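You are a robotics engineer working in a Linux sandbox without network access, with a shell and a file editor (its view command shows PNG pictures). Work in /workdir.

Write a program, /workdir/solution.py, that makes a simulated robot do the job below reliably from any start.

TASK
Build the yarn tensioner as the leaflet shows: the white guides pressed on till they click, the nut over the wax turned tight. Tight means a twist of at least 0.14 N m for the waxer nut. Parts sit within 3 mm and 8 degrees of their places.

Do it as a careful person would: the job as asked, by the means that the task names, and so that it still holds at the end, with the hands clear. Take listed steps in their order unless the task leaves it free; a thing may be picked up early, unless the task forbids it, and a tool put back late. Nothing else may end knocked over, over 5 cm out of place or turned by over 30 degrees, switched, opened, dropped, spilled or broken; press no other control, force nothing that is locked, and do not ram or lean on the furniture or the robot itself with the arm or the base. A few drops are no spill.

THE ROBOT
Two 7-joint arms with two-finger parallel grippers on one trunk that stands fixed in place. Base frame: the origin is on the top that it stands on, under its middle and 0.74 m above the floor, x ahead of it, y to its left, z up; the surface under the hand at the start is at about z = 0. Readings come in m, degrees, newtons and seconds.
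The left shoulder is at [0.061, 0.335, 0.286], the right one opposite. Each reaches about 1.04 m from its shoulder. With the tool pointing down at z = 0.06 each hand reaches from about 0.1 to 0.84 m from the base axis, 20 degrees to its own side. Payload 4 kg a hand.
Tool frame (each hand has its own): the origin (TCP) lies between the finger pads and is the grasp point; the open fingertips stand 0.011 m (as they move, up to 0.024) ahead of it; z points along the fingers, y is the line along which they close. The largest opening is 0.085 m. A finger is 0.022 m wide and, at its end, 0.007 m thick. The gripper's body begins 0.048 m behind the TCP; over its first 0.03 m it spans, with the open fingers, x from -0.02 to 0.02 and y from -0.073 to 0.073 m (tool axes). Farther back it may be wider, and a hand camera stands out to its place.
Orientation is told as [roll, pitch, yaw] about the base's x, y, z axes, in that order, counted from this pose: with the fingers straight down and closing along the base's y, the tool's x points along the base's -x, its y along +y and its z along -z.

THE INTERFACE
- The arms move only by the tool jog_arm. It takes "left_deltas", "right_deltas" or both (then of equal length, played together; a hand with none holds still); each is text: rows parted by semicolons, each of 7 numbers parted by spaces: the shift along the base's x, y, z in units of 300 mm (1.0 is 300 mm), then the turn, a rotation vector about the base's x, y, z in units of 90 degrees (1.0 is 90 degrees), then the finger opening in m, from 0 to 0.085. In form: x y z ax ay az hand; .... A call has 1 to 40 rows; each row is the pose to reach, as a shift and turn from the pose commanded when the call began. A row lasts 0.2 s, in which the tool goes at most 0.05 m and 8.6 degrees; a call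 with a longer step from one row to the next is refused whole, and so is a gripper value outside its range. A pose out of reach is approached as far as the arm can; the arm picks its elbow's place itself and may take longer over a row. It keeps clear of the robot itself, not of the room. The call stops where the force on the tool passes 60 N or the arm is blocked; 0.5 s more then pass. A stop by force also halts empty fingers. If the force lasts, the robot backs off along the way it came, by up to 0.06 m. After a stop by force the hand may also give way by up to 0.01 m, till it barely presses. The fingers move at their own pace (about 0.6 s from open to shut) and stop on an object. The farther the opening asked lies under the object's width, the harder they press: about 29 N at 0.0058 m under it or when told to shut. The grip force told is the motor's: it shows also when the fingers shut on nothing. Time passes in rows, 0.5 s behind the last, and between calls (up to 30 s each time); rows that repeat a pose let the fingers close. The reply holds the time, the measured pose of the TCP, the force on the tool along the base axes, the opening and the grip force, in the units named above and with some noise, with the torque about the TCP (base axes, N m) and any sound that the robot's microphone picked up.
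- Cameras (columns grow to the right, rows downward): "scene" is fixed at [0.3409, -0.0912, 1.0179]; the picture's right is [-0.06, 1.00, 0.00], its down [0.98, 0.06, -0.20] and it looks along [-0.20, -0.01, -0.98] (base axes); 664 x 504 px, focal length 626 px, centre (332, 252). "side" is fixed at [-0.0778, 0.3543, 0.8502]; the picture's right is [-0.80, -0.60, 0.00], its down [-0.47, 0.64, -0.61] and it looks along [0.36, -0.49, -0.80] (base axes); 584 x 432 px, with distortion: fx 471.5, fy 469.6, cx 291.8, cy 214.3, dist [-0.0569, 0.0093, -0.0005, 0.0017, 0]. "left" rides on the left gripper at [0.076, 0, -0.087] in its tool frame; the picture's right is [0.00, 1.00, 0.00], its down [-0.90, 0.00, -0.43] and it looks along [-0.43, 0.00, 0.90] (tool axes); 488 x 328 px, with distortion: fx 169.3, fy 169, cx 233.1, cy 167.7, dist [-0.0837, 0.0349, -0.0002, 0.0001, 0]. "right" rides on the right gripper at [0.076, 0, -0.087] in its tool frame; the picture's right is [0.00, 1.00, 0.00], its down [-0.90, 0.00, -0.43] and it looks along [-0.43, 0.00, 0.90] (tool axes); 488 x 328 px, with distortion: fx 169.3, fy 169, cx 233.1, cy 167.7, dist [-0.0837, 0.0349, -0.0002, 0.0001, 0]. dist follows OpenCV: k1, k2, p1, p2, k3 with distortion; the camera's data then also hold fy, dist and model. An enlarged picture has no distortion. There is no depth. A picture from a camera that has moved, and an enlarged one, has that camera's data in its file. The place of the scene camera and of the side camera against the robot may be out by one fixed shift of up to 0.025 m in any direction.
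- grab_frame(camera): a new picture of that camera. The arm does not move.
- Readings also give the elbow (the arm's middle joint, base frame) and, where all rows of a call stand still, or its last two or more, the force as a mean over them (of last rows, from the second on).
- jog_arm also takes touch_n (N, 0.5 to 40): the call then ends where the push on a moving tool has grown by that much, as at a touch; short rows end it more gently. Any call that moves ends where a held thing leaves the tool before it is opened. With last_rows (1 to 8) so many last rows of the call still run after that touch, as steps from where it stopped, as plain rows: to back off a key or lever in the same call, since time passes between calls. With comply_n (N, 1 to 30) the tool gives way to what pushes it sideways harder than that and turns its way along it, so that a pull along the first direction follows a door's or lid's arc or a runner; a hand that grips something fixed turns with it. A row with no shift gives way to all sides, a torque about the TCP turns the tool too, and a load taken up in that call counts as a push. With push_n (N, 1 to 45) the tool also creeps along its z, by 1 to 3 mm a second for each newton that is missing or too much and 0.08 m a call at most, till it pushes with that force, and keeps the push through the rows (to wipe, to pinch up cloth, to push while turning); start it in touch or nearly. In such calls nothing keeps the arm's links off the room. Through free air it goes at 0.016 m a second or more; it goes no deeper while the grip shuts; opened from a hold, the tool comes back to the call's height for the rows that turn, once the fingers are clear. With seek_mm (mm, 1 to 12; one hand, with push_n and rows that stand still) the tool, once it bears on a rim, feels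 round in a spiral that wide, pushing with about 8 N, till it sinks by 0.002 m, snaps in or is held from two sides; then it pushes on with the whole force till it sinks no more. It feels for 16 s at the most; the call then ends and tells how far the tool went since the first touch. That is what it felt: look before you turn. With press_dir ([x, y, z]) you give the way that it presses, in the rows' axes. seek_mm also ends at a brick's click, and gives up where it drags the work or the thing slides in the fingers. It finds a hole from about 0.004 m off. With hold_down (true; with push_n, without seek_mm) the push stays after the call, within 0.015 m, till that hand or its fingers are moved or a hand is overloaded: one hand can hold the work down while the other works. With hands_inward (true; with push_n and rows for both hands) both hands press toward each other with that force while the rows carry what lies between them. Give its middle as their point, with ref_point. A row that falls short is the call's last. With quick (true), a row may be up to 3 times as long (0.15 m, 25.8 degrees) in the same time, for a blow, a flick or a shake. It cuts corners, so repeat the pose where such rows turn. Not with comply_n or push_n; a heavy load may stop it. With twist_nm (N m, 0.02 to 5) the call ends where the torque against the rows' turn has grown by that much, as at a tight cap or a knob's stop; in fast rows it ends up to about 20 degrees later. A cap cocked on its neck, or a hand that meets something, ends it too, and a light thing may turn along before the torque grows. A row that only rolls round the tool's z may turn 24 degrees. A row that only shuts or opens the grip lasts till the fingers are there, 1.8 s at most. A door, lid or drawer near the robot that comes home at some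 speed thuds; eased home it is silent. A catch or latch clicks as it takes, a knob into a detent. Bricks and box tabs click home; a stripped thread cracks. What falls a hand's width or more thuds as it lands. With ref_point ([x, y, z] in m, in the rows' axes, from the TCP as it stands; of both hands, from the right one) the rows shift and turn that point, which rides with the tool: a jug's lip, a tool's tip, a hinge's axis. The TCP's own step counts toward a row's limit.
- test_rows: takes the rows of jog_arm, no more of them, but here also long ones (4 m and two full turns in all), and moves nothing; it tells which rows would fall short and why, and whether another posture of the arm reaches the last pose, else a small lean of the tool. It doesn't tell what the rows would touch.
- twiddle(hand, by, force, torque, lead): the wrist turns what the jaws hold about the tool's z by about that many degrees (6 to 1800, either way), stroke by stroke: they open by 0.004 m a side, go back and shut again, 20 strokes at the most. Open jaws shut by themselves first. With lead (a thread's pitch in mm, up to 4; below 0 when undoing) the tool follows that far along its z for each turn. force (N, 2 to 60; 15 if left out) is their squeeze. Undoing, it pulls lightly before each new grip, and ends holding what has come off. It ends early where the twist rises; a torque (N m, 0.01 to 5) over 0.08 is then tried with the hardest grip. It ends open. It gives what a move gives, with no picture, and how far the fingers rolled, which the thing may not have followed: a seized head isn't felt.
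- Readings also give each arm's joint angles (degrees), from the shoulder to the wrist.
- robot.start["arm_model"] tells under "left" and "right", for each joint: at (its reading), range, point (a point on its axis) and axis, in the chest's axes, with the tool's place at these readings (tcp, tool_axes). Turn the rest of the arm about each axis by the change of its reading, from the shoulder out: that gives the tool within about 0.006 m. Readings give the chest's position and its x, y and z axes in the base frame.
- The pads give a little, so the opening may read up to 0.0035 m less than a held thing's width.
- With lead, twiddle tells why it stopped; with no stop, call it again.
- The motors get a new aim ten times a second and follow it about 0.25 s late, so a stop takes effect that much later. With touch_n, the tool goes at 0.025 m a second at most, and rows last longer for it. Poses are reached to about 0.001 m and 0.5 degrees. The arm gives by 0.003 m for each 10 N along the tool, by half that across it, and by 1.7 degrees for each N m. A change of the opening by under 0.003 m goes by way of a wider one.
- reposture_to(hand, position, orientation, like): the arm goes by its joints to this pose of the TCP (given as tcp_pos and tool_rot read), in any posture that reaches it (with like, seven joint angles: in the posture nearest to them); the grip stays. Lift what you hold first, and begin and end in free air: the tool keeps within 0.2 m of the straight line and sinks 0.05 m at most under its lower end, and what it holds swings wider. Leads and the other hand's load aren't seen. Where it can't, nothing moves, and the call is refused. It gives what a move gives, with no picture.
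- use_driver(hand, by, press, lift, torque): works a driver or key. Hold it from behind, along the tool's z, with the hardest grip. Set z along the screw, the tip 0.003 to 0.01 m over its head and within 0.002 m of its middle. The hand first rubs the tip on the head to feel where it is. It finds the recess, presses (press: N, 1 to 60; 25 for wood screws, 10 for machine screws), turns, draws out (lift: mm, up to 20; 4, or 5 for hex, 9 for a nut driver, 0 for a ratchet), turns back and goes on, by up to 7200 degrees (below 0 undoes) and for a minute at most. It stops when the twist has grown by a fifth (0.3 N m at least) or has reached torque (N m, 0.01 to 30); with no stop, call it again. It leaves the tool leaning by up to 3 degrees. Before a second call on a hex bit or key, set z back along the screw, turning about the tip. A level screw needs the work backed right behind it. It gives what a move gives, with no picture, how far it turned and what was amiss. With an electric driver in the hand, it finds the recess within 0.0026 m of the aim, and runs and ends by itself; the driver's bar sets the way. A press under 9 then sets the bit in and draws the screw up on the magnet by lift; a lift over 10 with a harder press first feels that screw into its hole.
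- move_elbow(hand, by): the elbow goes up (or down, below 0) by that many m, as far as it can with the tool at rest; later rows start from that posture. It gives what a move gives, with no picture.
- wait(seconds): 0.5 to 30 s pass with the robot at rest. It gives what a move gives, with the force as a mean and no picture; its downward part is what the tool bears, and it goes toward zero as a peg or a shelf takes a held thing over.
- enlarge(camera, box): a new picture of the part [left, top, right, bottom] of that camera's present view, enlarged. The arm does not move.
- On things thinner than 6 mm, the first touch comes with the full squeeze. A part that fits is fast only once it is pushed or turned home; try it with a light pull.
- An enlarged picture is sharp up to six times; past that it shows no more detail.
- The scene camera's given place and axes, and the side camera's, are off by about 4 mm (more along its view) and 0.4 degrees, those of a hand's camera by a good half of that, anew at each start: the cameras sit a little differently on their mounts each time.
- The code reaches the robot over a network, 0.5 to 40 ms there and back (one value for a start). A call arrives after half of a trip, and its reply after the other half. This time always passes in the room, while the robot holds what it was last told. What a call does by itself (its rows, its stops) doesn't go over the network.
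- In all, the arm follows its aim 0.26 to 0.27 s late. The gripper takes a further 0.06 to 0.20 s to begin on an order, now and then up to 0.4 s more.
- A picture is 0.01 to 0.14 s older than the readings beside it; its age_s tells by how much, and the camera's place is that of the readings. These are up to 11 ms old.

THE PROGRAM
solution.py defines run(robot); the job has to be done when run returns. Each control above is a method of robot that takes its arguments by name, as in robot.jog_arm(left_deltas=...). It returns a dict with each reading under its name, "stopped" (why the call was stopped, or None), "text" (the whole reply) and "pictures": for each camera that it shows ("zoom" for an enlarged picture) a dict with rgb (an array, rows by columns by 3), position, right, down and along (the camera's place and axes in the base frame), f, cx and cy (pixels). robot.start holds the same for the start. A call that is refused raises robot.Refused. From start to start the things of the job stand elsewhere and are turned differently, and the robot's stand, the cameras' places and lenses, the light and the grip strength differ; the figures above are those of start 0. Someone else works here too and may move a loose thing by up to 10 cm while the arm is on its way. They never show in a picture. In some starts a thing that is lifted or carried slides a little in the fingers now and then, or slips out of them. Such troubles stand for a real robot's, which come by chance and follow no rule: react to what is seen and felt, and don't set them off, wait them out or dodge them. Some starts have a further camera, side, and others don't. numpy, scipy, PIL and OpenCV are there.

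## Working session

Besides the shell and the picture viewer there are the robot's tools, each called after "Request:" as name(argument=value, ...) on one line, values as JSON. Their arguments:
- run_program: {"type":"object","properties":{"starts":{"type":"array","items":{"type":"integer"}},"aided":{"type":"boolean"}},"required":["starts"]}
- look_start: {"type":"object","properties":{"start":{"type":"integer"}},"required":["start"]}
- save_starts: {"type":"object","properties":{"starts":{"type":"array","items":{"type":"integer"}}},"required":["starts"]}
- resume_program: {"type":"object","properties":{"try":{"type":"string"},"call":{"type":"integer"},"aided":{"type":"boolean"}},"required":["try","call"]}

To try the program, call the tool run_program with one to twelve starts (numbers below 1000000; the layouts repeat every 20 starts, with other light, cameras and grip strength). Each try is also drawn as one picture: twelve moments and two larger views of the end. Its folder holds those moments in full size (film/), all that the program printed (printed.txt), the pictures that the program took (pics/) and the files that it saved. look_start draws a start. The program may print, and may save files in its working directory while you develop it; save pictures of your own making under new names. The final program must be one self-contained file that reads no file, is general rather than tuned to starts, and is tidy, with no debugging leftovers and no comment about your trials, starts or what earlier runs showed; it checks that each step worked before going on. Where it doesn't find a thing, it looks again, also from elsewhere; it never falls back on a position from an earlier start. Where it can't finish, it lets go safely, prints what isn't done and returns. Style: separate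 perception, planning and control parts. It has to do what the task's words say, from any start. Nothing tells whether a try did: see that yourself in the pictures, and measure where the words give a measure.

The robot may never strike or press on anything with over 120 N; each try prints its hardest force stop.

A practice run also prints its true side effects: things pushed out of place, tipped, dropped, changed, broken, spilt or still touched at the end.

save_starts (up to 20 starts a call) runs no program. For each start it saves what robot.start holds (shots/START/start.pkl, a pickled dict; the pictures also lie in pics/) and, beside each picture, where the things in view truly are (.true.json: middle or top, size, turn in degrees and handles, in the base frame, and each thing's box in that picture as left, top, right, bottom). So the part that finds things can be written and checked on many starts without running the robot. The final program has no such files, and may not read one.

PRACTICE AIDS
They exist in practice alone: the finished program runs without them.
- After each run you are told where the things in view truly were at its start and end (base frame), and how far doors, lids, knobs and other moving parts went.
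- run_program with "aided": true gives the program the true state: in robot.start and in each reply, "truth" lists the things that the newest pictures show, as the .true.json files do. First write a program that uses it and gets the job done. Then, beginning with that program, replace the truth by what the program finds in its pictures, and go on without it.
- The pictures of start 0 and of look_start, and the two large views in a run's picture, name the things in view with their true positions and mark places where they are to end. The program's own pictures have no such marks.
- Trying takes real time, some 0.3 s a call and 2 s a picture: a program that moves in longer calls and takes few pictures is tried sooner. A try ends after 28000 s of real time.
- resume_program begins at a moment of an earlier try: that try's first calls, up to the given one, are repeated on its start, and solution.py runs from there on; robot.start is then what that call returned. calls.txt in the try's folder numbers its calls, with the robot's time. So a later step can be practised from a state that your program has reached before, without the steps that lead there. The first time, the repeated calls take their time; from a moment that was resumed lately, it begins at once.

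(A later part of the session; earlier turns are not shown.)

```bash
cd /workdir; cat dev/e_plan.py
```

```text
def facing(yaw, lean=0.0):
    """The tool pointing down with its camera toward yaw; lean lifts the camera's side."""
    return turn(UP, yaw) @ turn([0, 1, 0], -lean) @ FLIP.R


def between(start, goal, step):
    """Poses on the straight way to goal, at most step apart, without start."""
    twist = twist_between(start, goal)
    count = int(max(1, np.ceil(np.linalg.norm(twist[:3]) / step - 1e-6),
                    np.ceil(np.degrees(np.linalg.norm(twist[3:])) / ROW_TURN)))
    return [nudged(start, twist * (i + 1) / count) for i in range(count)]


@lru_cache(maxsize=None)
def holds(kind, pitch):
    """The ways for the pads to hold a part across its width, pitched so far off its axis.

    They are (cost, tool pose in the part's frame) pairs, best first; the pads close along y and
    stop short of the part's far end. If nothing else does, their corners serve."""
    low, high = np.array(kind.band) * MM
    band, tip = np.outer(np.linspace(low, high, 61), UP), fingertip(kind.width)
    R, way, down = facing(0, pitch), np.sign(pitch) or 1.0, -1 if abs(pitch) <= 90 else 1
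    corners = np.array([[-11 * MM, 0, tip], [11 * MM, 0, tip]]) @ R.T
    span, (ahead, _, deep) = np.ptp(corners[:, 0]), np.max(corners * [way, 0, down], axis=0)
    usual = [span / 2] + [span - 4 * MM, kind.body.radius - 1.7 * MM, 6 * MM] * bool(pitch)
    for reaches in (usual, [span, span - 2.7 * MM]):
        found = []
        for reach, short in product(reaches, (1.5, 2.2, 3, 4.5, 6, 7, 8.5, 11, 15, 20)):
            tool = Pose(np.array([way * (reach - ahead), 0,
                                  down * (kind.body.top - short * MM - deep)]), R)
            x, _, z = tool.local(band).T
            covered = (np.abs(x) < 10.5 * MM) & (z < tip) & (z > tip - 37 * MM)
            length = covered.mean() * (high - low)
            if length > 5.4 * MM:
                found.append((16 * MM / min(length, 20 * MM) + 60 * abs(x[covered].mean())
                              - 5 * short * MM, tool))
        if found:
            break
    return sorted(found, key=lambda hold: hold[0])


def end_holds(kind, side):
    """The ways for the pads to pinch a part from end to end, told as by holds()."""
    R, tip = frame_about([1, 0, 0], [0, side, 0]), fingertip(2 * kind.body.top)
    depths = kind.body.radius - 2.5 * MM, kind.body.radius / 2, 1 * MM
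    found = [(1 + 0.3 * i + 100 * abs(aside), Pose(R @ [aside, 0, depth - tip], R))
             for i, depth in enumerate(depths) for aside in np.array([0, 4, -4, 8, -8]) * MM]
    return sorted(found, key=lambda hold: hold[0])


@dataclass
class Grip:
    """A family of grasps on a part: each of the holds at each of the spins about its axis."""
    cost: float
    holds: list
    spins: list


def grips_on(part, endwise=False):
    """The families of grasps on a part, cheapest first; those from end to end only if asked."""
    kind, grips, flips = part.kind, [], [IDENTITY]
    if kind.reversible and part.pose.axis[2] < 0.5:
        flips.append(FLIP)
    for flip in flips:
        pose = part.pose @ flip
        level = np.cross(UP, pose.axis) if abs(pose.axis[2]) < 0.995 else pose.R[:, 1]
        first = np.degrees(np.arctan2(-level @ pose.R[:, 0], level @ pose.R[:, 1]))
        spins = [flip @ spun(first + spin) for spin in np.arange(0, 360, YAW_STEP)]
        grips += [Grip(abs(pitch) / 20 + 0.3 * (pitch < 0), holds(kind, pitch), spins)
                  for pitch in PITCHES if holds(kind, pitch)]
        if endwise and abs(pose.axis[2]) < 0.85:
            grips += [Grip(8.0, end_holds(kind, side), spins) for side in (1, -1)]
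    return sorted(grips, key=lambda grip: grip.cost)


@lru_cache(maxsize=None)
def hand_skin(opening):
    """Points on the fingers and on the rest of the hand, in the tool frame."""
    blocks = finger_blocks(opening)
    return (np.concatenate([block.skin(5.6 * MM) for block in blocks[:4]]),
            np.concatenate([block.skin(12 * MM) for block in (*blocks[4:], *HAND_BODY)]))


def above(height):
    """The function that raises a tool pose."""
    return lambda tool: tool.shifted(UP * height)


def before(distance):
    """The function that draws a grasp back the way that the hand comes to it."""
    return lambda tool: tool.shifted(unit(UP - tool.axis) * distance)


def too_flat(tools):
    """Infinite for each tool pose that leans too far to work with, else zero."""
    return np.where(angle_between([tool.axis for tool in tools], -UP) > STEEPEST_TILT, np.inf, 0.0)


def about(axis, degrees, sink=0.0):
    """The motion that turns clockwise about the upright line through a point, and sinks."""
    return Pose(axis - UP * sink, turn(UP, -degrees)) @ IDENTITY.shifted(-axis)


@dataclass
class Transfer:
    """One hand's way to take a part and put it elsewhere.

    grasp is the tool's pose in the part's frame. load is the part in the tool frame, where one
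    that is alike at both ends may be counted the other way round. goal is where the tool lets go.
    """
    hand: str
    part: Part
    grasp: Pose
    opening: float
    load: Part
    goal: Pose
    cost: float


class Planner:
    """Finds poses and routes for one arm that keep clear of the scene and of the parked arm.

    hindrances are tool poses that the arm was sent to in vain."""

    def __init__(self, hand, kinematics, hindrances, scene):
        self.hand, self.kinematics, self.hindrances = hand, kinematics, hindrances
        self.scene, self.neighbour, self.side = scene, [], np.sign(kinematics.shoulder[1])
        poses = [Pose(kinematics.shoulder * [1, 1, 0] + 0.2 * heading(way) + 0.44 * UP, facing(way))
                 for way in self.side * np.arange(75, -16, -15)]
        self.park = poses[np.argmax(self.room_for(poses, OPEN, scene.room()))]

    def parked_body(self):
        """The arm at its parking place, as obstacles for the other one."""
        elbow, wrist, _, _ = (row[0] for row in self.kinematics.forward(self.joints([self.park])))
        solids = [(block, self.park) for block in (*finger_blocks(OPEN), *HAND_BODY)]
        for a, b in ((self.kinematics.shoulder, elbow), (elbow, wrist), (wrist, self.park.p)):
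            end = np.linalg.norm(b - a) / MM + (45 if b is not self.park.p else -130)
            solids.append((Lathe([(0, -45), (50, -45), (50, end), (0, end)]),
                           Pose(a, frame_about(b - a))))
        return [(solid, pose, 15 * MM) for solid, pose in solids]

    def joints(self, tools):
        return self.kinematics.inverse([tool.p for tool in tools], [tool.R for tool in tools])

    def strain(self, tools):
        """How awkward each tool pose is for the arm; infinite where it is out of reach."""
        margins = self.kinematics.margin(self.joints(tools))
        crossing = np.maximum([-self.side * tool.p[1] - 0.05 for tool in tools], 0)
        strain = np.maximum(1 - margins / EASY_MARGINS, 0).sum(axis=1) + 4 * crossing
        return np.where(np.all(margins > LEAST_MARGINS, axis=1), strain, np.inf)

    def room_for(self, tools, opening, obstacles, load=None):
        """The clearance of the arm, its hand and its load at each tool pose."""
        elbow, wrist, p, R = self.kinematics.forward(self.joints(tools))
        obstacles, (fingers, body) = obstacles + self.neighbour, hand_skin(round(opening, 3))
        feet = [(ARM_FOOT, at, KEEP_OUT) for at in self.scene.feet]
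        upper = self.kinematics.shoulder * 0.6 + elbow * 0.4
        links = np.concatenate([np.linspace(a, b, 10, axis=1) for a, b in (
            (upper, elbow), (elbow, wrist), (wrist, p - 0.17 * R[:, :, 2]))], axis=1)
        least = clearance(obstacles, links, LINK_RADIUS)
        clouds = [(fingers, 0.0, obstacles), (body, 3 * MM, obstacles + feet),
                  (PALM, LINK_RADIUS, feet)] + ([(load.skin[::2], 0.0, obstacles)] if load else [])
        for cloud, radius, solids in clouds:
            least = clearance(solids, p[:, None] + cloud @ np.swapaxes(R, 1, 2), radius, least)
        for pose in self.hindrances:
            apart = np.linalg.norm(p - pose.p, axis=1) + 1.5 * MM * turn_size(R, pose.R)
            least = np.minimum(least, apart - HINDRANCE_SIZE)
        return least

    def _ranked(self, tools, costs, ways, obstacles, limit=np.inf, slack=0.0):
        """Yields the index and cost of each tool pose whose ways are all free, cheapest first.

        Each way is a function that gives a pose for a tool pose, and the opening there; slack is
        how much of the obstacles' gaps may be used up."""
        costs = costs + self.strain(tools)
        order = [i for i in np.argsort(costs) if costs[i] < limit]
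        for batch in np.split(np.array(order, int), [2, 8, 24]):
            for way, opening in ways:
                if len(batch):
                    batch = batch[np.isfinite(self.strain([way(tools[i]) for i in batch]))]
                if len(batch):
                    batch = batch[self.room_for([way(tools[i]) for i in batch], opening,
                                                obstacles) > -slack]
            yield from zip(batch, costs[batch])

    def take(self, part, grasps, limit, slack):
        """The best of these grasps (tool poses in the part's frame), as (index, cost, opening)."""
        pose = self.scene.resting(part.kind, part.pose)
        pose = pose if abs(pose.p[2] - part.pose.p[2]) < 4.5 * MM else part.pose
        tools, width = [pose @ grasp for grasp in grasps], Part(part.kind, grasps[0].inverse()).span
        axes = np.array([tool.R[2, 1:] for tool in tools])
        costs = 2.5 * (1 + axes[:, 1]) + 1.5 * np.abs(axes[:, 0]) + too_flat(tools)
        for failed in self.scene.failed_grasps:
            if np.linalg.norm(failed.p - pose.p) < 0.035:
                costs += 2.0 * (np.abs([tool.R[:, 1] @ failed.R[:, 1] for tool in tools]) > 0.9)
        tips = np.array(list(product((-11 * MM, 11 * MM), (-width / 2, width / 2),
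                                     [fingertip(width)])))
        tips = np.array([tool.apply(tips) for tool in tools])
        costs[clearance(self.scene.ground(), tips) < -slack] = np.inf
        for play, extra in ((16 * MM, 0.0), (7 * MM - slack, 0.5)):
            ways = [(above(0), width), (above(LIFT), width)] + [
                (before(back), width + play) for back in (0, 0.012, 0.028, HOVER)]
            for index, cost in self._ranked(tools, costs + extra, ways,
                                            self.scene.obstacles(but=part), limit, slack):
                return index, cost, width + play
        return None

    def can_take(self, part, grip, slack):
        return any(self.take(part, [spin @ hold for spin in grip.spins], np.inf, slack)
                   for _, hold in grip.holds)

    def put(self, load, tools, rise, slack):
        """The best of these tool poses for letting the load go, with its cost, or None.

        The hand comes straight down from rise above, and leaves the same way."""
        ways = [(above(0), load.span)] + [(above(height), load.span + LET_GO_PLAY)
                                          for height in (0, 0.015, 0.04, rise)]
        ranked = self._ranked(tools, too_flat(tools), ways, self.scene.obstacles(), slack=slack)
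        return next(((tools[index], cost) for index, cost in ranked), None)

    def turning(self, seat, tool, slack):
        """Tool poses clockwise round the seated nut from this one, and how awkward each is."""
        axis = (self.scene.bed @ seat.pose).p
        tools = [about(axis, yaw) @ tool for yaw in range(0, 360, YAW_STEP)]
        strain = self.strain(tools) + too_flat(tools)
        strain += self.strain([tool.shifted(UP * (seat.travel + HOVER)) for tool in tools])
        free = np.flatnonzero(np.isfinite(strain))
        if len(free):
            gaps = self.room_for([tools[i] for i in free], NUT.width + LET_GO_PLAY,
                                 self.scene.obstacles())
            strain[free[gaps < 1 * MM - slack]] = np.inf
        return tools, strain

    def free_turn(self, seat, tool):
        """How many degrees of a stroke the hand has room for, from this pose at the seated nut."""
        strain = self.turning(seat, tool, 3 * MM)[1][1:LONGEST_STROKE + 1]
        return YAW_STEP * int(np.cumprod(np.isfinite(strain)).sum())

    def fitting(self, seat, load, slack=0.0):
        """The tool pose that sets the load in its seat, and its cost; None if there is none.

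        For the nut it is the pose from which the best stroke begins. Loose-fitting parts may be
        let go a little above their seats."""
        home, grasp = self.scene.bed @ seat.pose, load.pose.inverse()
        if seat.kind is NUT:
            tools, strain = self.turning(seat, home @ grasp, slack)
            cost, first = min((np.roll(strain, -i)[:steps + 1].mean() + 12 / steps, i)
                              for i in range(len(tools)) for steps in range(3, LONGEST_STROKE + 1))
            return (tools[first], cost) if np.isfinite(cost) else None
        yaws = np.arange(0, 360, 90 if seat.kind is WAX else YAW_STEP)
        for drop in (0.0,) if seat.kind is GUIDE else sorted({0.6 * MM, 2.5 * MM, 3 * slack} - {0}):
            tools = [(home @ spun(yaw) @ grasp).shifted(UP * drop) for yaw in yaws]
            best = self.put(load, tools, seat.travel + SIGHTING, slack * (seat.kind is GUIDE))
            if best:
                return best[0], best[1] + 150 * drop
        return None

    def setting_down(self, load, rest, slack=0.0):
        """The tool pose that holds the load just over rest, along its axis, and its cost."""
        across = UP if load.endwise else np.cross([0, 1, 0], load.pose.axis)
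        grasp = Pose(load.pose.p, frame_about(load.pose.axis, across)).inverse()
        return self.put(load, [above(SLACK)(rest @ spun(spin) @ grasp)
                               for spin in np.arange(0, 360, 2 * YAW_STEP)], HOVER, slack)

    def transfer(self, part, grips, placing, limit=np.inf, slack=0.0):
        """The cheapest way to take a part and let it go as placing(planner, load) finds, or None.

        A family of grasps is first tried drawn back from the part, where it needs less room."""
        best = None
        for grip in grips:
            least, clear = grip.holds[0]
            clear = clear.shifted(-clear.axis * 0.02)
            spare = limit - grip.cost - least
            if spare <= 0 or not self.take(part, [s @ clear for s in grip.spins], spare, slack):
                continue
            if part.kind is not WAX and not placing(self, Part(part.kind, clear.inverse())):
                continue
            for cost, hold in grip.holds:
                found = self._transfer_by(part, grip.spins, hold, placing, grip.cost + cost, limit,
                                          slack)
                if found:
                    best, limit = found, found.cost
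                    break
        return best

    def _transfer_by(self, part, spins, hold, placing, cost, limit, slack):
        """The transfer by one hold, or None; the wax roll's spin counts at both of its ends."""
        spins, kind = list(spins), part.kind
        for _ in range(6 if kind is WAX else 1):
            taken = self.take(part, [spin @ hold for spin in spins], limit - cost, slack)
            if not taken:
                break
            spin = spins.pop(taken[0])
            load = Part(kind, hold.inverse() @ Pose(np.zeros(3), frame_about(
                UP, spin.R[0] if kind is WAX else [1, 0, 0])))
            placed = placing(self, load)
            if placed and cost + taken[1] + placed[1] < limit and all(
                    self._leads_to(stop, taken[2])
                    for stop in (before(HOVER)(part.pose @ spin @ hold), above(HOVER)(placed[0]))):
                return Transfer(self.hand, part, spin @ hold, taken[2], load, placed[0],
                                cost + taken[1] + placed[1])
        return None

    def viewpoint(self, camera, point, distance, start, wish):
        """The tool pose that best aims the camera (given in the tool frame) at a point.

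        wish tells how much it costs to look from each direction. Returns (pose, cost) or None."""
        tools = [Pose(point - R @ (camera.p + distance * camera.axis), R)
                 for yaw, lean in product(range(0, 360, 20), (-30, -15, 0, 15, 30, 50, 70))
                 for R in [facing(yaw, lean)]]
        costs = wish(-np.array([tool.R @ camera.axis for tool in tools]))
        costs += np.nan_to_num(np.abs(self.joints(tools) - self.joints([start])).max(axis=1)) / 300
        costs += [20 * max(0.12 - tool.p[0], 0) for tool in tools]
        ways, best = [(above(-0.012), OPEN), (above(0), OPEN)], None
        for spare, extra in ((ROUTE_GAPS[0], 0.0), (0.0, 1.0)):
            ranked = self._ranked(tools, costs + extra, ways, self.scene.obstacles(),
                                  best[1] if best else np.inf, -spare)
            best = next(((tools[index], cost) for index, cost in islice(ranked, 12)
                         if self._leads_to(tools[index], OPEN)), best)
        return best

    def _leads_to(self, tool, opening):
        """Whether a plain route joins a pose to the parking place, and so to all such poses."""
        return self._plain_route(self.park, tool, opening, None, ROUTE_GAPS[-1]) is not None

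    def route(self, start, goal, opening, load=None):
        """Tool poses, a row apart, on a free way between two poses; None if there is none."""
        def plain(a, b):
            paths = (self._plain_route(a, b, opening, load, gap) for gap in ROUTE_GAPS)
            return next((path for path in paths if path is not None), None)

        if (direct := plain(start, goal)) is not None:
            return direct
        if (out := plain(start, self.park)) and (back := plain(self.park, goal)):
            return out + back
        return self._roundabout_route(start, goal, opening, load, ROUTE_GAPS[-1])

    def _plain_route(self, start, goal, opening, load, gap):
        """A way up, across and down again, if need be by the free space before the robot."""
        detours = [[Pose(np.array([0.33, self.side * y, 0.3]), facing(0))] for y in (0.3, 0.1)]
        for detour, height in product([[]] + detours, (0.0, 0.1, 0.14, 0.2, 0.27, 0.34)):
            first, last = (pose.shifted(UP * max(height - pose.p[2], 0)) for pose in (start, goal))
            path = self._through([start, first, *detour, last, goal], opening, load, gap)
            if path is not None:
                return path
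        return None

    def _roundabout_route(self, start, goal, opening, load, gap):
        """The shortest way found by free poses that are strewn round both ends and between."""
        random, middle = np.random.default_rng(0), Pose(np.array([0.3, 0, 0.25]), facing(0))
        stops = [nudged(pose, random.normal([0, 0, size / 2, 0, 0, 0],
                                            size * np.array([1, 1.5, 1, 2, 2, 8])))
                 for pose, size in [*product((start, goal), (0.025, 0.05, 0.1)), (middle, 0.15)]
                 for _ in range(60)]
        stops = [stop for stop, strain in zip(stops, self.strain(stops)) if np.isfinite(strain)]
        gaps = self.room_for(stops, opening, self.scene.obstacles(), load)
        stops = [start, goal] + [stop for stop, room in zip(stops, gaps) if room > gap]
        joints = self.joints(stops) * [3, 3, 2, 2, 1, 1, 0.5]
        lengths = np.nan_to_num(1 + np.linalg.norm(joints[:, None] - joints, axis=2) ** 1.2)
        legs = {}
        for _ in range(150):
            onward, order = dijkstra(lengths, indices=1, return_predecessors=True)[1], [0]
            while order[-1] > 1 or order == [0]:
                order.append(onward[order[-1]])
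            if order[-1] < 0:
                break
            for a, b in zip(order, order[1:]):
                if (a, b) not in legs:
                    legs[a, b] = self._through([stops[a], stops[b]], opening, load, gap)
                if legs[a, b] is None:
                    lengths[a, b] = lengths[b, a] = 0
                    break
            else:
                return [pose for leg in zip(order, order[1:]) for pose in legs[leg]]
        return None

    def _through(self, stops, opening, load, gap):
        """Tool poses, a row apart, from stop to stop; None if they are not free."""
        joints = self.joints(stops)
        if np.isnan(joints).any():
            return None
        path = [pose for a, b in zip(joints, joints[1:])
                for pose in self._leg(a, b, CARRY_STEP if load else TRAVEL_STEP)]
        return path if self._is_free(stops[:1] + path, opening, load, gap) else None

    def _leg(self, start, goal, step):
        """Tool poses along the straight way between two sets of joint angles, then a pause."""
        _, _, p, R = self.kinematics.forward(np.linspace(start, goal, 60))
        rows = np.maximum(np.linalg.norm(np.diff(p, axis=0), axis=1) / step,
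                          turn_size(R[1:], R[:-1]) / ROW_TURN)
        rows = np.concatenate([[0], np.cumsum(rows)])
        marks = np.linspace(0, rows[-1], int(np.ceil(rows[-1] - 1e-3)) + 1)[1:]
        shares = np.interp(marks, rows, np.linspace(0, 1, 60))
        if not len(shares):
            return []
        _, _, p, R = self.kinematics.forward(start + np.outer([*shares, 1.0], goal - start))
        return [Pose(*pair) for pair in zip(p, R)]

    def _is_free(self, path, opening, load, gap):
        """Whether a path keeps a gap; near its ends, as much room as they have is enough."""
        poses = path[:1] + [pose for a, b in zip(path, path[1:])
                            for pose in (nudged(a, twist_between(a, b) / 2), b)]
        if np.isnan(self.joints(poses)).any():
            return False
        steps = [np.linalg.norm(twist_between(a, b) * LEVER) for a, b in zip(poses, poses[1:])]
        gone, obstacles = np.concatenate([[0], np.cumsum(steps)]), self.scene.obstacles()
        ends = self.room_for([path[0], path[-1]], opening, obstacles, load)
        wanted = np.minimum(ends[0] + 0.12 * gone, ends[1] + 0.12 * (gone[-1] - gone))
        wanted = np.minimum(wanted, gap) - 1.5 * MM
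        return all((self.room_for(poses[i::4], opening, obstacles, load) > wanted[i::4]).all()
                   for i in range(min(4, len(poses))))


def planners_for(arms, scene):
    planners = {hand: Planner(hand, arm.kinematics, arm.hindrances, scene)
                for hand, arm in arms.items()}
    for hand, other in (HANDS, HANDS[::-1]):
        planners[hand].neighbour = planners[other].parked_body()
    return planners


def free_spots(scene, near):
    """Level places with room for a part, within reach of both arms, nearest to a point first."""
    spots = np.array([[x, y, 0.0] for x, y in product(np.arange(0.2, 0.5, 0.025),
                                                      np.arange(-0.3, 0.31, 0.025))])
    things = [item for item in scene.obstacles() if item[0] not in (BENCH, BOARD)]
    room = clearance(things, spots[:, None] + UP * 0.012, enough=0.08)
    for board in scene.boards:
        edge = np.abs(board.local(spots)[:, :2]) - BOARD.half[:2]
        room[np.abs(edge.max(axis=1)) < 0.035] = 0
    costs = np.linalg.norm((spots - near)[:, :2], axis=1) + 5 * (0.08 - room) + np.abs(spots[:, 1])
    chosen = []
    for i in np.argsort(costs):
        if room[i] > 0.04 and all(np.linalg.norm(spots[i] - spot) > 0.07 for spot in chosen):
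            chosen.append(spots[i])
    return chosen[:5]


def resting_places(scene, kind, near):
    """Poses in which a part can be left on a free spot: upright, on its side, upside down."""
    spots = free_spots(scene, near)
    stances = ([IDENTITY.shifted(spot) for spot in spots],
               [Pose(spot, frame_about(heading(way), UP))
                for spot, way in product(spots[:3], (90, -90, 135, -135, 45, -45, 180))],
               [FLIP.shifted(spot) for spot in spots if not kind.reversible])
    return [[scene.resting(kind, pose) for pose in poses] for poses in stances]


def cheapest_transfer(planners, part, grips, placing, active, slack=0.0):
    """The cheapest transfer of either arm; the active one keeps the job if it is nearly as good."""
    other = HANDS[1 - HANDS.index(active)]
    own = planners[active].transfer(part, grips[active], placing, slack=slack)
    limit = own.cost - 0.3 if own else np.inf
    return planners[other].transfer(part, grips[other], placing, limit, slack) or own


def plan_fitting(planners, part, seat, active):
    """A transfer that takes the part straight to its seat, or None."""
    return cheapest_transfer(planners, part, dict.fromkeys(HANDS, grips_on(part)),
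                             lambda planner, load: planner.fitting(seat, load), active)


def plan_moving(planners, part, choices, active, slack=0.0):
    """A transfer that sets the part down by the first of the choices that can be had, or None.

    A choice is a list of resting poses and a test that the one to be used must pass."""
    grips = {hand: [grip for grip in grips_on(part, endwise=True) if planner.can_take(
        part, grip, slack)] for hand, planner in planners.items()}
    for rests, test in choices:
        def placing(planner, load):
            options = ((planner.setting_down(load, rest), rest) for rest in rests)
            return next((found for found, rest in options if found and test(rest)), None)

        if found := cheapest_transfer(planners, part, grips, placing, active, slack):
            return found
    return None


def plan_relay(planners, part, seat, active):
    """A transfer that sets the part down where it can be taken to its seat from, or None.

    A part that is upside down is first put on its side. Failing that, the transfer is one to any
    free spot, and at last one in which the fingers scrape by."""
    scene = planners[active].scene
    upright, on_side, upside_down = resting_places(
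        scene, part.kind, (part.pose.p + (scene.bed @ seat.pose).p) / 2)

    @lru_cache(maxsize=None)
    def fits(rest):
        return plan_fitting(planners, Part(part.kind, rest), seat, active)

    @lru_cache(maxsize=None)
    def stands_up(rest):
        others = [other for other in upright if np.linalg.norm(other.p - rest.p) > 0.05]
        return plan_moving(planners, Part(part.kind, rest), [(others, fits)], active)

    choices = [(upright, fits), (on_side, stands_up), (on_side, fits),
               (upright, bool), (upside_down, bool), (on_side, bool)]
    return (plan_moving(planners, part, choices, active)
            or plan_moving(planners, part, choices, active, SLACK))
```

```bash
cd /workdir; cat dev/f_control.py dev/z_dev.py
```

```text
# ======================================================================================
# Control
# ======================================================================================

SQUEEZE = 8 * MM
GIVE = 0.3 * MM  # for each newton along the tool
FINE_STEP, SLOW_STEP = 1 * MM, 4 * MM


class Mishap(Exception):
    """A step went wrong in a way that another try may mend."""


class Astray(Mishap):
    """An arm did not get where it was sent."""


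class Missing(Mishap):
    """A part is nowhere to be seen."""


class Link:
    """The robot's calls; keeps the newest readings and counts the snaps that were heard."""

    def __init__(self, robot):
        self.robot, self.readings, self.snaps = robot, dict(robot.start), 0
        self.arms = {hand: Arm(self, hand) for hand in HANDS}

    def call(self, name, **arguments):
        try:
            reply = getattr(self.robot, name)(**arguments)
        except self.robot.Refused as refusal:
            raise Mishap(f"{name} was refused: {refusal}") from refusal
        self.readings.update(reply)
        self.snaps += any(word in str(reply.get("heard", "")) for word in ("snap", "click"))
        if reply.get("stopped"):  # A stop makes both arms hold the poses that they are in.
            for arm in self.arms.values():
                arm.aim = arm.pose
        return reply


class Arm:
    """One arm with its gripper and camera.

    Rows count from the commanded pose, which the robot does not tell, so it is tracked as aim.
    load is the part between the fingers, with its pose in the tool frame. hindrances are the last
    few poses that the tool was sent to in vain."""

    def __init__(self, link, hand):
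        self.link, self.hand, self.mount = link, hand, Mount()
        start = link.robot.start
        self.kinematics = Kinematics(start["arm_model"][hand], start["chest position"])
        self.aim, self.opening, self.load, self.dropped_at = self.pose, OPEN, None, None
        self.hindrances = deque(maxlen=4)
        self.lens = start["pictures"][hand]
        self.camera = self.pose.inverse() @ camera_pose(self.lens)

    def reading(self, name):
        return np.array(self.link.readings[f"{self.hand}_{name}"])

    @property
    def pose(self):
        turned = Rotation.from_euler("xyz", self.reading("tool_rot"), degrees=True)
        return Pose(self.reading("tcp_pos"), turned.as_matrix() @ TOOL_DOWN)

    @property
    def width(self):
        return float(self.reading("gripper_width"))

    def follow(self, path, **guards):
        """Moves the tool through poses, one a row; tells whether it got to the end unstopped."""
        for first in range(0, len(path), 40):
            start, poses = self.aim, path[first:first + 40]
            rows = ";".join(" ".join(f"{value:.5f}" for value in (
                *twist_between(start, pose) / np.repeat([0.3, np.pi / 2], 3), self.opening))
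                for pose in poses)
            reply = self.link.call("jog_arm", **{f"{self.hand}_deltas": rows}, **guards)
            stopped, short = reply["stopped"] or "", "out of reach" in reply["text"]
            self.aim = self.pose if stopped or short else poses[-1]
            if "on the row's line" in stopped:
                self.aim = self._nearest([start] + poses)
            if self.load and ("left the tool" in stopped or self.width < self.load.span - 5.5 * MM):
                name, self.load, self.dropped_at = self.load.kind.name, None, self.pose.p
                raise Mishap(f"the {name} has left the {self.hand} fingers")
            if short:
                self.give_up(path)
            if stopped:
                return False
        return True

    def _nearest(self, path):
        """The pose on a path that the stopped tool has got to."""
        measured = self.pose
        return min((nudged(a, twist_between(a, b) * share) for a, b in zip(path, path[1:])
                    for share in np.linspace(0, 1, 17)),
                   key=lambda pose: np.linalg.norm(twist_between(pose, measured) * LEVER))

    def glide(self, goal, step=0.015, **guards):
        """Moves the tool in a straight line."""
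        return self.follow(between(self.aim, goal, step), **guards)

    def travel(self, path):
        """Moves the tool through free air till it rests at the path's end."""
        arrived = self.follow(path + path[-1:])
        error = twist_between(self.aim, self.pose)
        if not arrived or np.linalg.norm(error * LEVER) > 12 * MM:
            self.give_up(path)
        self.aim = nudged(self.aim, 0.1 * error)

    def give_up(self, path):
        """Notes where on a path the tool got no farther."""
        self.aim = self.pose
        gaps = [np.linalg.norm(twist_between(pose, self.aim) * LEVER) for pose in path]
        ahead = path[min(np.argmin(gaps) + 1, len(path) - 1)]
        self.hindrances.append(between(self.aim, ahead, 0.02)[0])
        raise Astray(f"the {self.hand} arm did not get where it was sent")

    def shift(self, goal, step=0.015):
        """Travels in a straight line."""
        self.travel(between(self.aim, goal, step) + [goal])

    def rise_to(self, height):
        """Goes straight up to a height, if it is lower, or as far as the arm reaches."""
        if self.aim.p[2] < height:
            with suppress(Astray):
                self.shift(above(height - self.aim.p[2])(self.aim))

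    def reposture(self, goal):
        """Goes to a pose by the joints, into the posture that the planner reckons with."""
        turned = Rotation.from_matrix(goal.R @ TOOL_DOWN.T).as_euler("xyz", degrees=True)
        like = self.kinematics.inverse(goal.p, goal.R)[0]
        reply = self.link.call("reposture_to", hand=self.hand, position=goal.p.tolist(),
                               orientation=turned.tolist(), like=like.tolist())
        self.aim = self.pose if reply["stopped"] else goal

    def posture_error(self):
        """How far the elbow (m) and the joints (degrees) are from the planner's posture."""
        planned = self.kinematics.inverse(self.aim.p, self.aim.R)
        elbow = self.kinematics.forward(planned)[0][0]
        return (np.linalg.norm(elbow - self.reading("elbow")),
                np.abs(planned[0] - self.reading("joint angles")).max())

    def raise_elbow(self):
        self.link.call("move_elbow", hand=self.hand, by=0.2)

    def open(self, opening):
        """Lets go, and sees that the fingers have got that wide."""
        self.opening, self.load = min(opening, OPEN), None
        for _ in range(3):
            self.follow([self.aim])
            if abs(self.width - self.opening) < 3 * MM:
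                return
        raise Mishap(f"the {self.hand} fingers do not open")

    def close_on(self, load):
        """Grips a part (given in the tool frame), and sees that something that wide is there."""
        self.opening = load.span - SQUEEZE
        for _ in range(3):
            self.follow([self.aim])
            if self.reading("grip_force") > 8 or self.width < self.opening + 2 * MM:
                break
        if not -3.8 * MM < self.width - load.span < 2.5 * MM:
            raise Mishap(f"the {self.hand} fingers did not get the {load.kind.name}")
        self.load = load

    def rest(self):
        """Lets a moment pass, for fresh readings."""
        self.link.call("wait", seconds=0.5)

    def ease(self):
        """Backs off upward till the tool no longer presses."""
        self.rest()
        self.glide(above(max(self.reading("mean force")[2], 0) * GIVE)(self.aim))

    def is_held_down(self):
        """Whether what the fingers hold withstands a light pull."""
        start = self.aim
        free = self.glide(above(5 * MM)(start), FINE_STEP / 2, touch_n=1.8)
        if not free:
            self.glide(start, FINE_STEP)
        return not free

    def twist(self, axis):
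        """The clockwise torque that the tool was last read to exert about an upright axis."""
        return (self.reading("moment") + np.cross(self.pose.p - axis, self.reading("ft_force")))[2]

    def picture(self, box):
        """An enlarged picture of a box of the camera's view."""
        reply = self.link.call("enlarge", camera=self.hand, box=[int(round(edge)) for edge in box])
        return View(reply["pictures"]["zoom"], self.mount, self.pose, self.width)

    def look(self, point, zoom):
        """An enlarged picture around a point."""
        x, y, z = (self.pose @ self.camera).local(point)
        size = np.array(self.lens["rgb"].shape[1::-1])
        middle = [self.lens["cx"], self.lens["cy"]] + self.lens["f"] * np.array([x, y]) / z
        half = size / zoom / 2
        middle = np.clip(middle, half, size - half)
        return self.picture([*(middle - half), *(middle + half)])


# ---- development wrapper ----
import pickle as _pk, time as _tm, traceback as _tb, builtins as _bi
np.set_printoptions(precision=2, suppress=True, linewidth=200)
_T0 = _tm.time(); _LOG = []; _F = [None]; _J = [None]; _DEPTH = [0]
def _say(*a):
    t = _J[0].link.readings['time_s'] if _J[0] else 0
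    _bi.print(f"{t:6.1f} #{len(_LOG):<4d}" + ' ' * _DEPTH[0], *a, file=_F[0], flush=True)
def _s(x):
    if isinstance(x, Pose):
        return f"<{(x.p*1e3).round(1)} z{x.axis} x{np.degrees(np.arctan2(x.R[1,0],x.R[0,0])):.1f}>"
    if isinstance(x, Part): return f"{x.kind.name}{_s(x.pose)}c{x.credibility:.2f}"
    if isinstance(x, Fit): return f"fit{_s(x.pose)}s{x.score:.2f}"
    if isinstance(x, Transfer): return f"T({x.hand} p{angle_between(x.load.pose.inverse().axis,-UP):.0f}{' END' if x.load.endwise else ''} g{_s(x.grasp)} o{x.opening*1e3:.0f} goal{_s(x.goal)} c{x.cost:.1f})"
    if isinstance(x, (Seat,)): return str(x)
    if isinstance(x, np.ndarray): return str((x*1e3).round(1))
    if isinstance(x, (list, tuple)) and len(x) and isinstance(x[0], Pose): return '[' + ' '.join(_s(y) for y in x[:2]) + ']'
    if isinstance(x, (bool, int, str, type(None))): return str(x)
    if isinstance(x, float): return f'{x:.4f}'
    return ''
def _wrap(owner, name, enter=False):
    f = owner[name] if isinstance(owner, dict) else getattr(owner, name)
    def g(*a, **k):
        if enter: _say('>', name, *[_s(x) for x in a]); _DEPTH[0] += 1
        t = _tm.process_time()
        try: r = f(*a, **k)
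        except Mishap as e:
            _say('!', name, e); raise
        finally: _DEPTH[0] -= enter
        dt = _tm.process_time() - t
        if not enter or _s(r) not in ('', 'None'): _say('=', name, _s(r), f'({dt:.0f}s)' if dt > 3 else '')
        if name == 'find_parts': _say('  loose', *['\n              ' + _s(p) for p in a[1].loose], '\n   doubt', [_s(p) for p in r[:4]])
        if name == 'calibrate': _say('  mount', a[0].arm.mount.error * 1e3, np.sqrt(np.diag(np.linalg.inv(a[0].arm.mount.information))) * 1e3)
        return r
    if isinstance(owner, dict): owner[name] = g
    else: setattr(owner, name, g)
for _n in 'find_leaflet find_boards find_bed find_parts fit_bed fit_again fit_held find_on_post plan_fitting plan_relay'.split(): _wrap(globals(), _n)
for _n in 'fill calibrate look_closely search search_bench pick lift set_down thread lower press_home screw_tight start_nut check recover inspect relay put_aside stroke'.split():
    if hasattr(Job, _n): _wrap(Job, _n, True)
for _n in 'twist is_held_down'.split(): _wrap(Arm, _n)
class _Hybrid:
    def __init__(s, robot):
        d, n = open('/workdir/tmp/resume.txt').read().split()
        s.start, log = _pk.load(open(f'/workdir/runs/{d}/calls.pkl', 'rb')); s._log = log[:int(n)]; s._r = robot; s.Refused = robot.Refused
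    def __getattr__(s, name):
        if not s._log: return getattr(s._r, name)
        def call(**k):
            n, kk, r = s._log.pop(0)
            assert n == name, ('diverged', len(_LOG), n, name)
            if isinstance(r, str): raise s.Refused(r)
            r = dict(r); r['pictures'] = {c: {**p, 'rgb': cv2.imdecode(p['rgb'], 1)} for c, p in r['pictures'].items()}
            return r
        return call
class _Spy:
    def __init__(s, robot): s._r = robot; s.start = robot.start; s.Refused = robot.Refused
    def __getattr__(s, name):
        def call(**k):
            if _STRESS and _tm.time() - _T0 > 3300: raise TimeoutError('real time is up')
            try: r = getattr(s._r, name)(**k)
            except s.Refused as e:
                _LOG.append((name, k, str(e))); raise
            q = dict(r); q['pictures'] = {c: {**p, 'rgb': cv2.imencode('.png', p['rgb'])[1]} for c, p in r.get('pictures', {}).items()}
            _LOG.append((name, k, q))
            h = k.get('hand') or next((h for h in HANDS if h + '_deltas' in k), None)
            extra = {a: b for a, b in k.items() if a.endswith('_n') or a.endswith('_nm')}
            if h and (r.get('stopped') or r.get('heard') or extra or name == 'reposture_to' or 'short' in r['text']):
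                _say('   .', name, extra, np.array(r[h + '_tcp_pos']) * 1e3, 'F', r[h + '_ft_force'], 'M', r[h + '_moment'], 'R', r[h + '_tool_rot'], r.get(h + '_mean force', ''), 'w', r[h + '_gripper_width'], r[h + '_grip_force'], (r.get('stopped') or '')[:110], r.get('heard') or '', r['text'][r['text'].find('short') - 60:][:200] if 'short' in r['text'] else '')
            elif r.get('heard'): _say('   . heard', r['heard'])
            return r
        return call
_init = Job.__init__
def _i(self, robot): _init(self, robot); _J[0] = self
Job.__init__ = _i
_go = Job.go
def _g(self, goal):
    _go(self, goal); e = self.arm.posture_error()
    if e[1] > 40: _say('   posture', self.arm.hand, e, self.arm.reading('joint angles'), self.planner.joints([self.arm.aim]))
Job.go = _g
_STRESS = globals().get('_STRESS', 0)
_thread = Job.thread; _dropped = set()
def _t(self, seat):
    arm = self.arm
    rng = np.random.default_rng([int(self.link.robot.start['left_tcp_pos'][0] * 1e4), int(abs(self.link.robot.start['right_tcp_pos'][1]) * 1e4), STEPS.index(seat)])
    if seat not in _dropped and rng.random() < _STRESS:
        _dropped.add(seat)
        found = self.planner.fitting(seat, arm.load, SLACK)
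        path = found and self.planner.route(arm.aim, above(seat.travel + SIGHTING)(found[0]), arm.width, arm.load)
        if path:
            k = int(rng.random() * len(path)); arm.follow(path[:k + 1])
            for _ in range(20):
                goal = Pose(arm.aim.p + UP * .01, turn(heading(rng.random() * 360), rng.uniform(0, 60)) @ arm.aim.R)
                way = between(arm.aim, goal, .02)
                if np.isfinite(self.planner.strain(way)).all() and self.planner.room_for(way, arm.width + .014, self.scene.obstacles(), arm.load).min() > .008:
                    arm.follow(way); break
            _say('DROP', seat, _s(arm.aim))
            arm.open(arm.width + .014); arm.dropped_at = arm.pose.p
            raise Mishap('dropped on purpose')
    return _thread(self, seat)
if _STRESS == 2:
    def _upset(self, seat):
        for _ in range(3):
            try:
                part = self.locate(seat)
                up, side, down = resting_places(self.scene, part.kind, part.pose.p)
                if part.pose.axis[2] < -.9 or (part.kind.reversible and part.pose.axis[2] < .2): break
                def ok(rest): return plan_moving(self.planners, Part(part.kind, rest), [(down[1:3], bool)], self.arm.hand)
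                tr = plan_moving(self.planners, part, [(down, bool), (side, bool if part.kind.reversible else ok)], self.arm.hand)
                if not tr: break
                self.pick(tr); self.lift(); self.set_down([tr.goal @ tr.load.pose])
            except Mishap as e:
                print('upset:', e); self.recover()
        _say('UPSET', seat)
    def _b(self):
        self.get_bearings()
        plan = ([2, 4, 6], [8, 9, 10], [0, 3, 5, 7])[int(self.link.robot.start['left_tcp_pos'][0] * 1e4) % 3]
        for i in plan:
            if i != 5: _upset(self, STEPS[i])
            self.fill(STEPS[i])
    Job.build = _b
elif _STRESS:
    Job.thread = _t
    def _b(self):
        self.get_bearings(); bad = set()
        for seat in STEPS:
            if seat.x in bad: continue
            try: self.fill(seat)
            except Mishap as e: print('FAILED', e); bad.add(seat.x)
        _say('inspect', [str(s) for s in self.inspect()])
    Job.build = _b
_run = run
def run(robot, log='log.txt'):
    _F[0] = open(log, 'w'); t0 = _tm.time()
    if robot.start['time_s'] > 1: robot = _Hybrid(robot)
    try: _run(_Spy(robot))
    except Exception: _say(_tb.format_exc()); _bi.print(_tb.format_exc()[-300:])
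    finally:
        _bi.print('built', len(_J[0].scene.built), 'real', round(_tm.time() - t0), 'cpu', round(_tm.process_time()))
        if log == 'log.txt': _pk.dump((robot.start, _LOG), open('calls.pkl', 'wb'))
```

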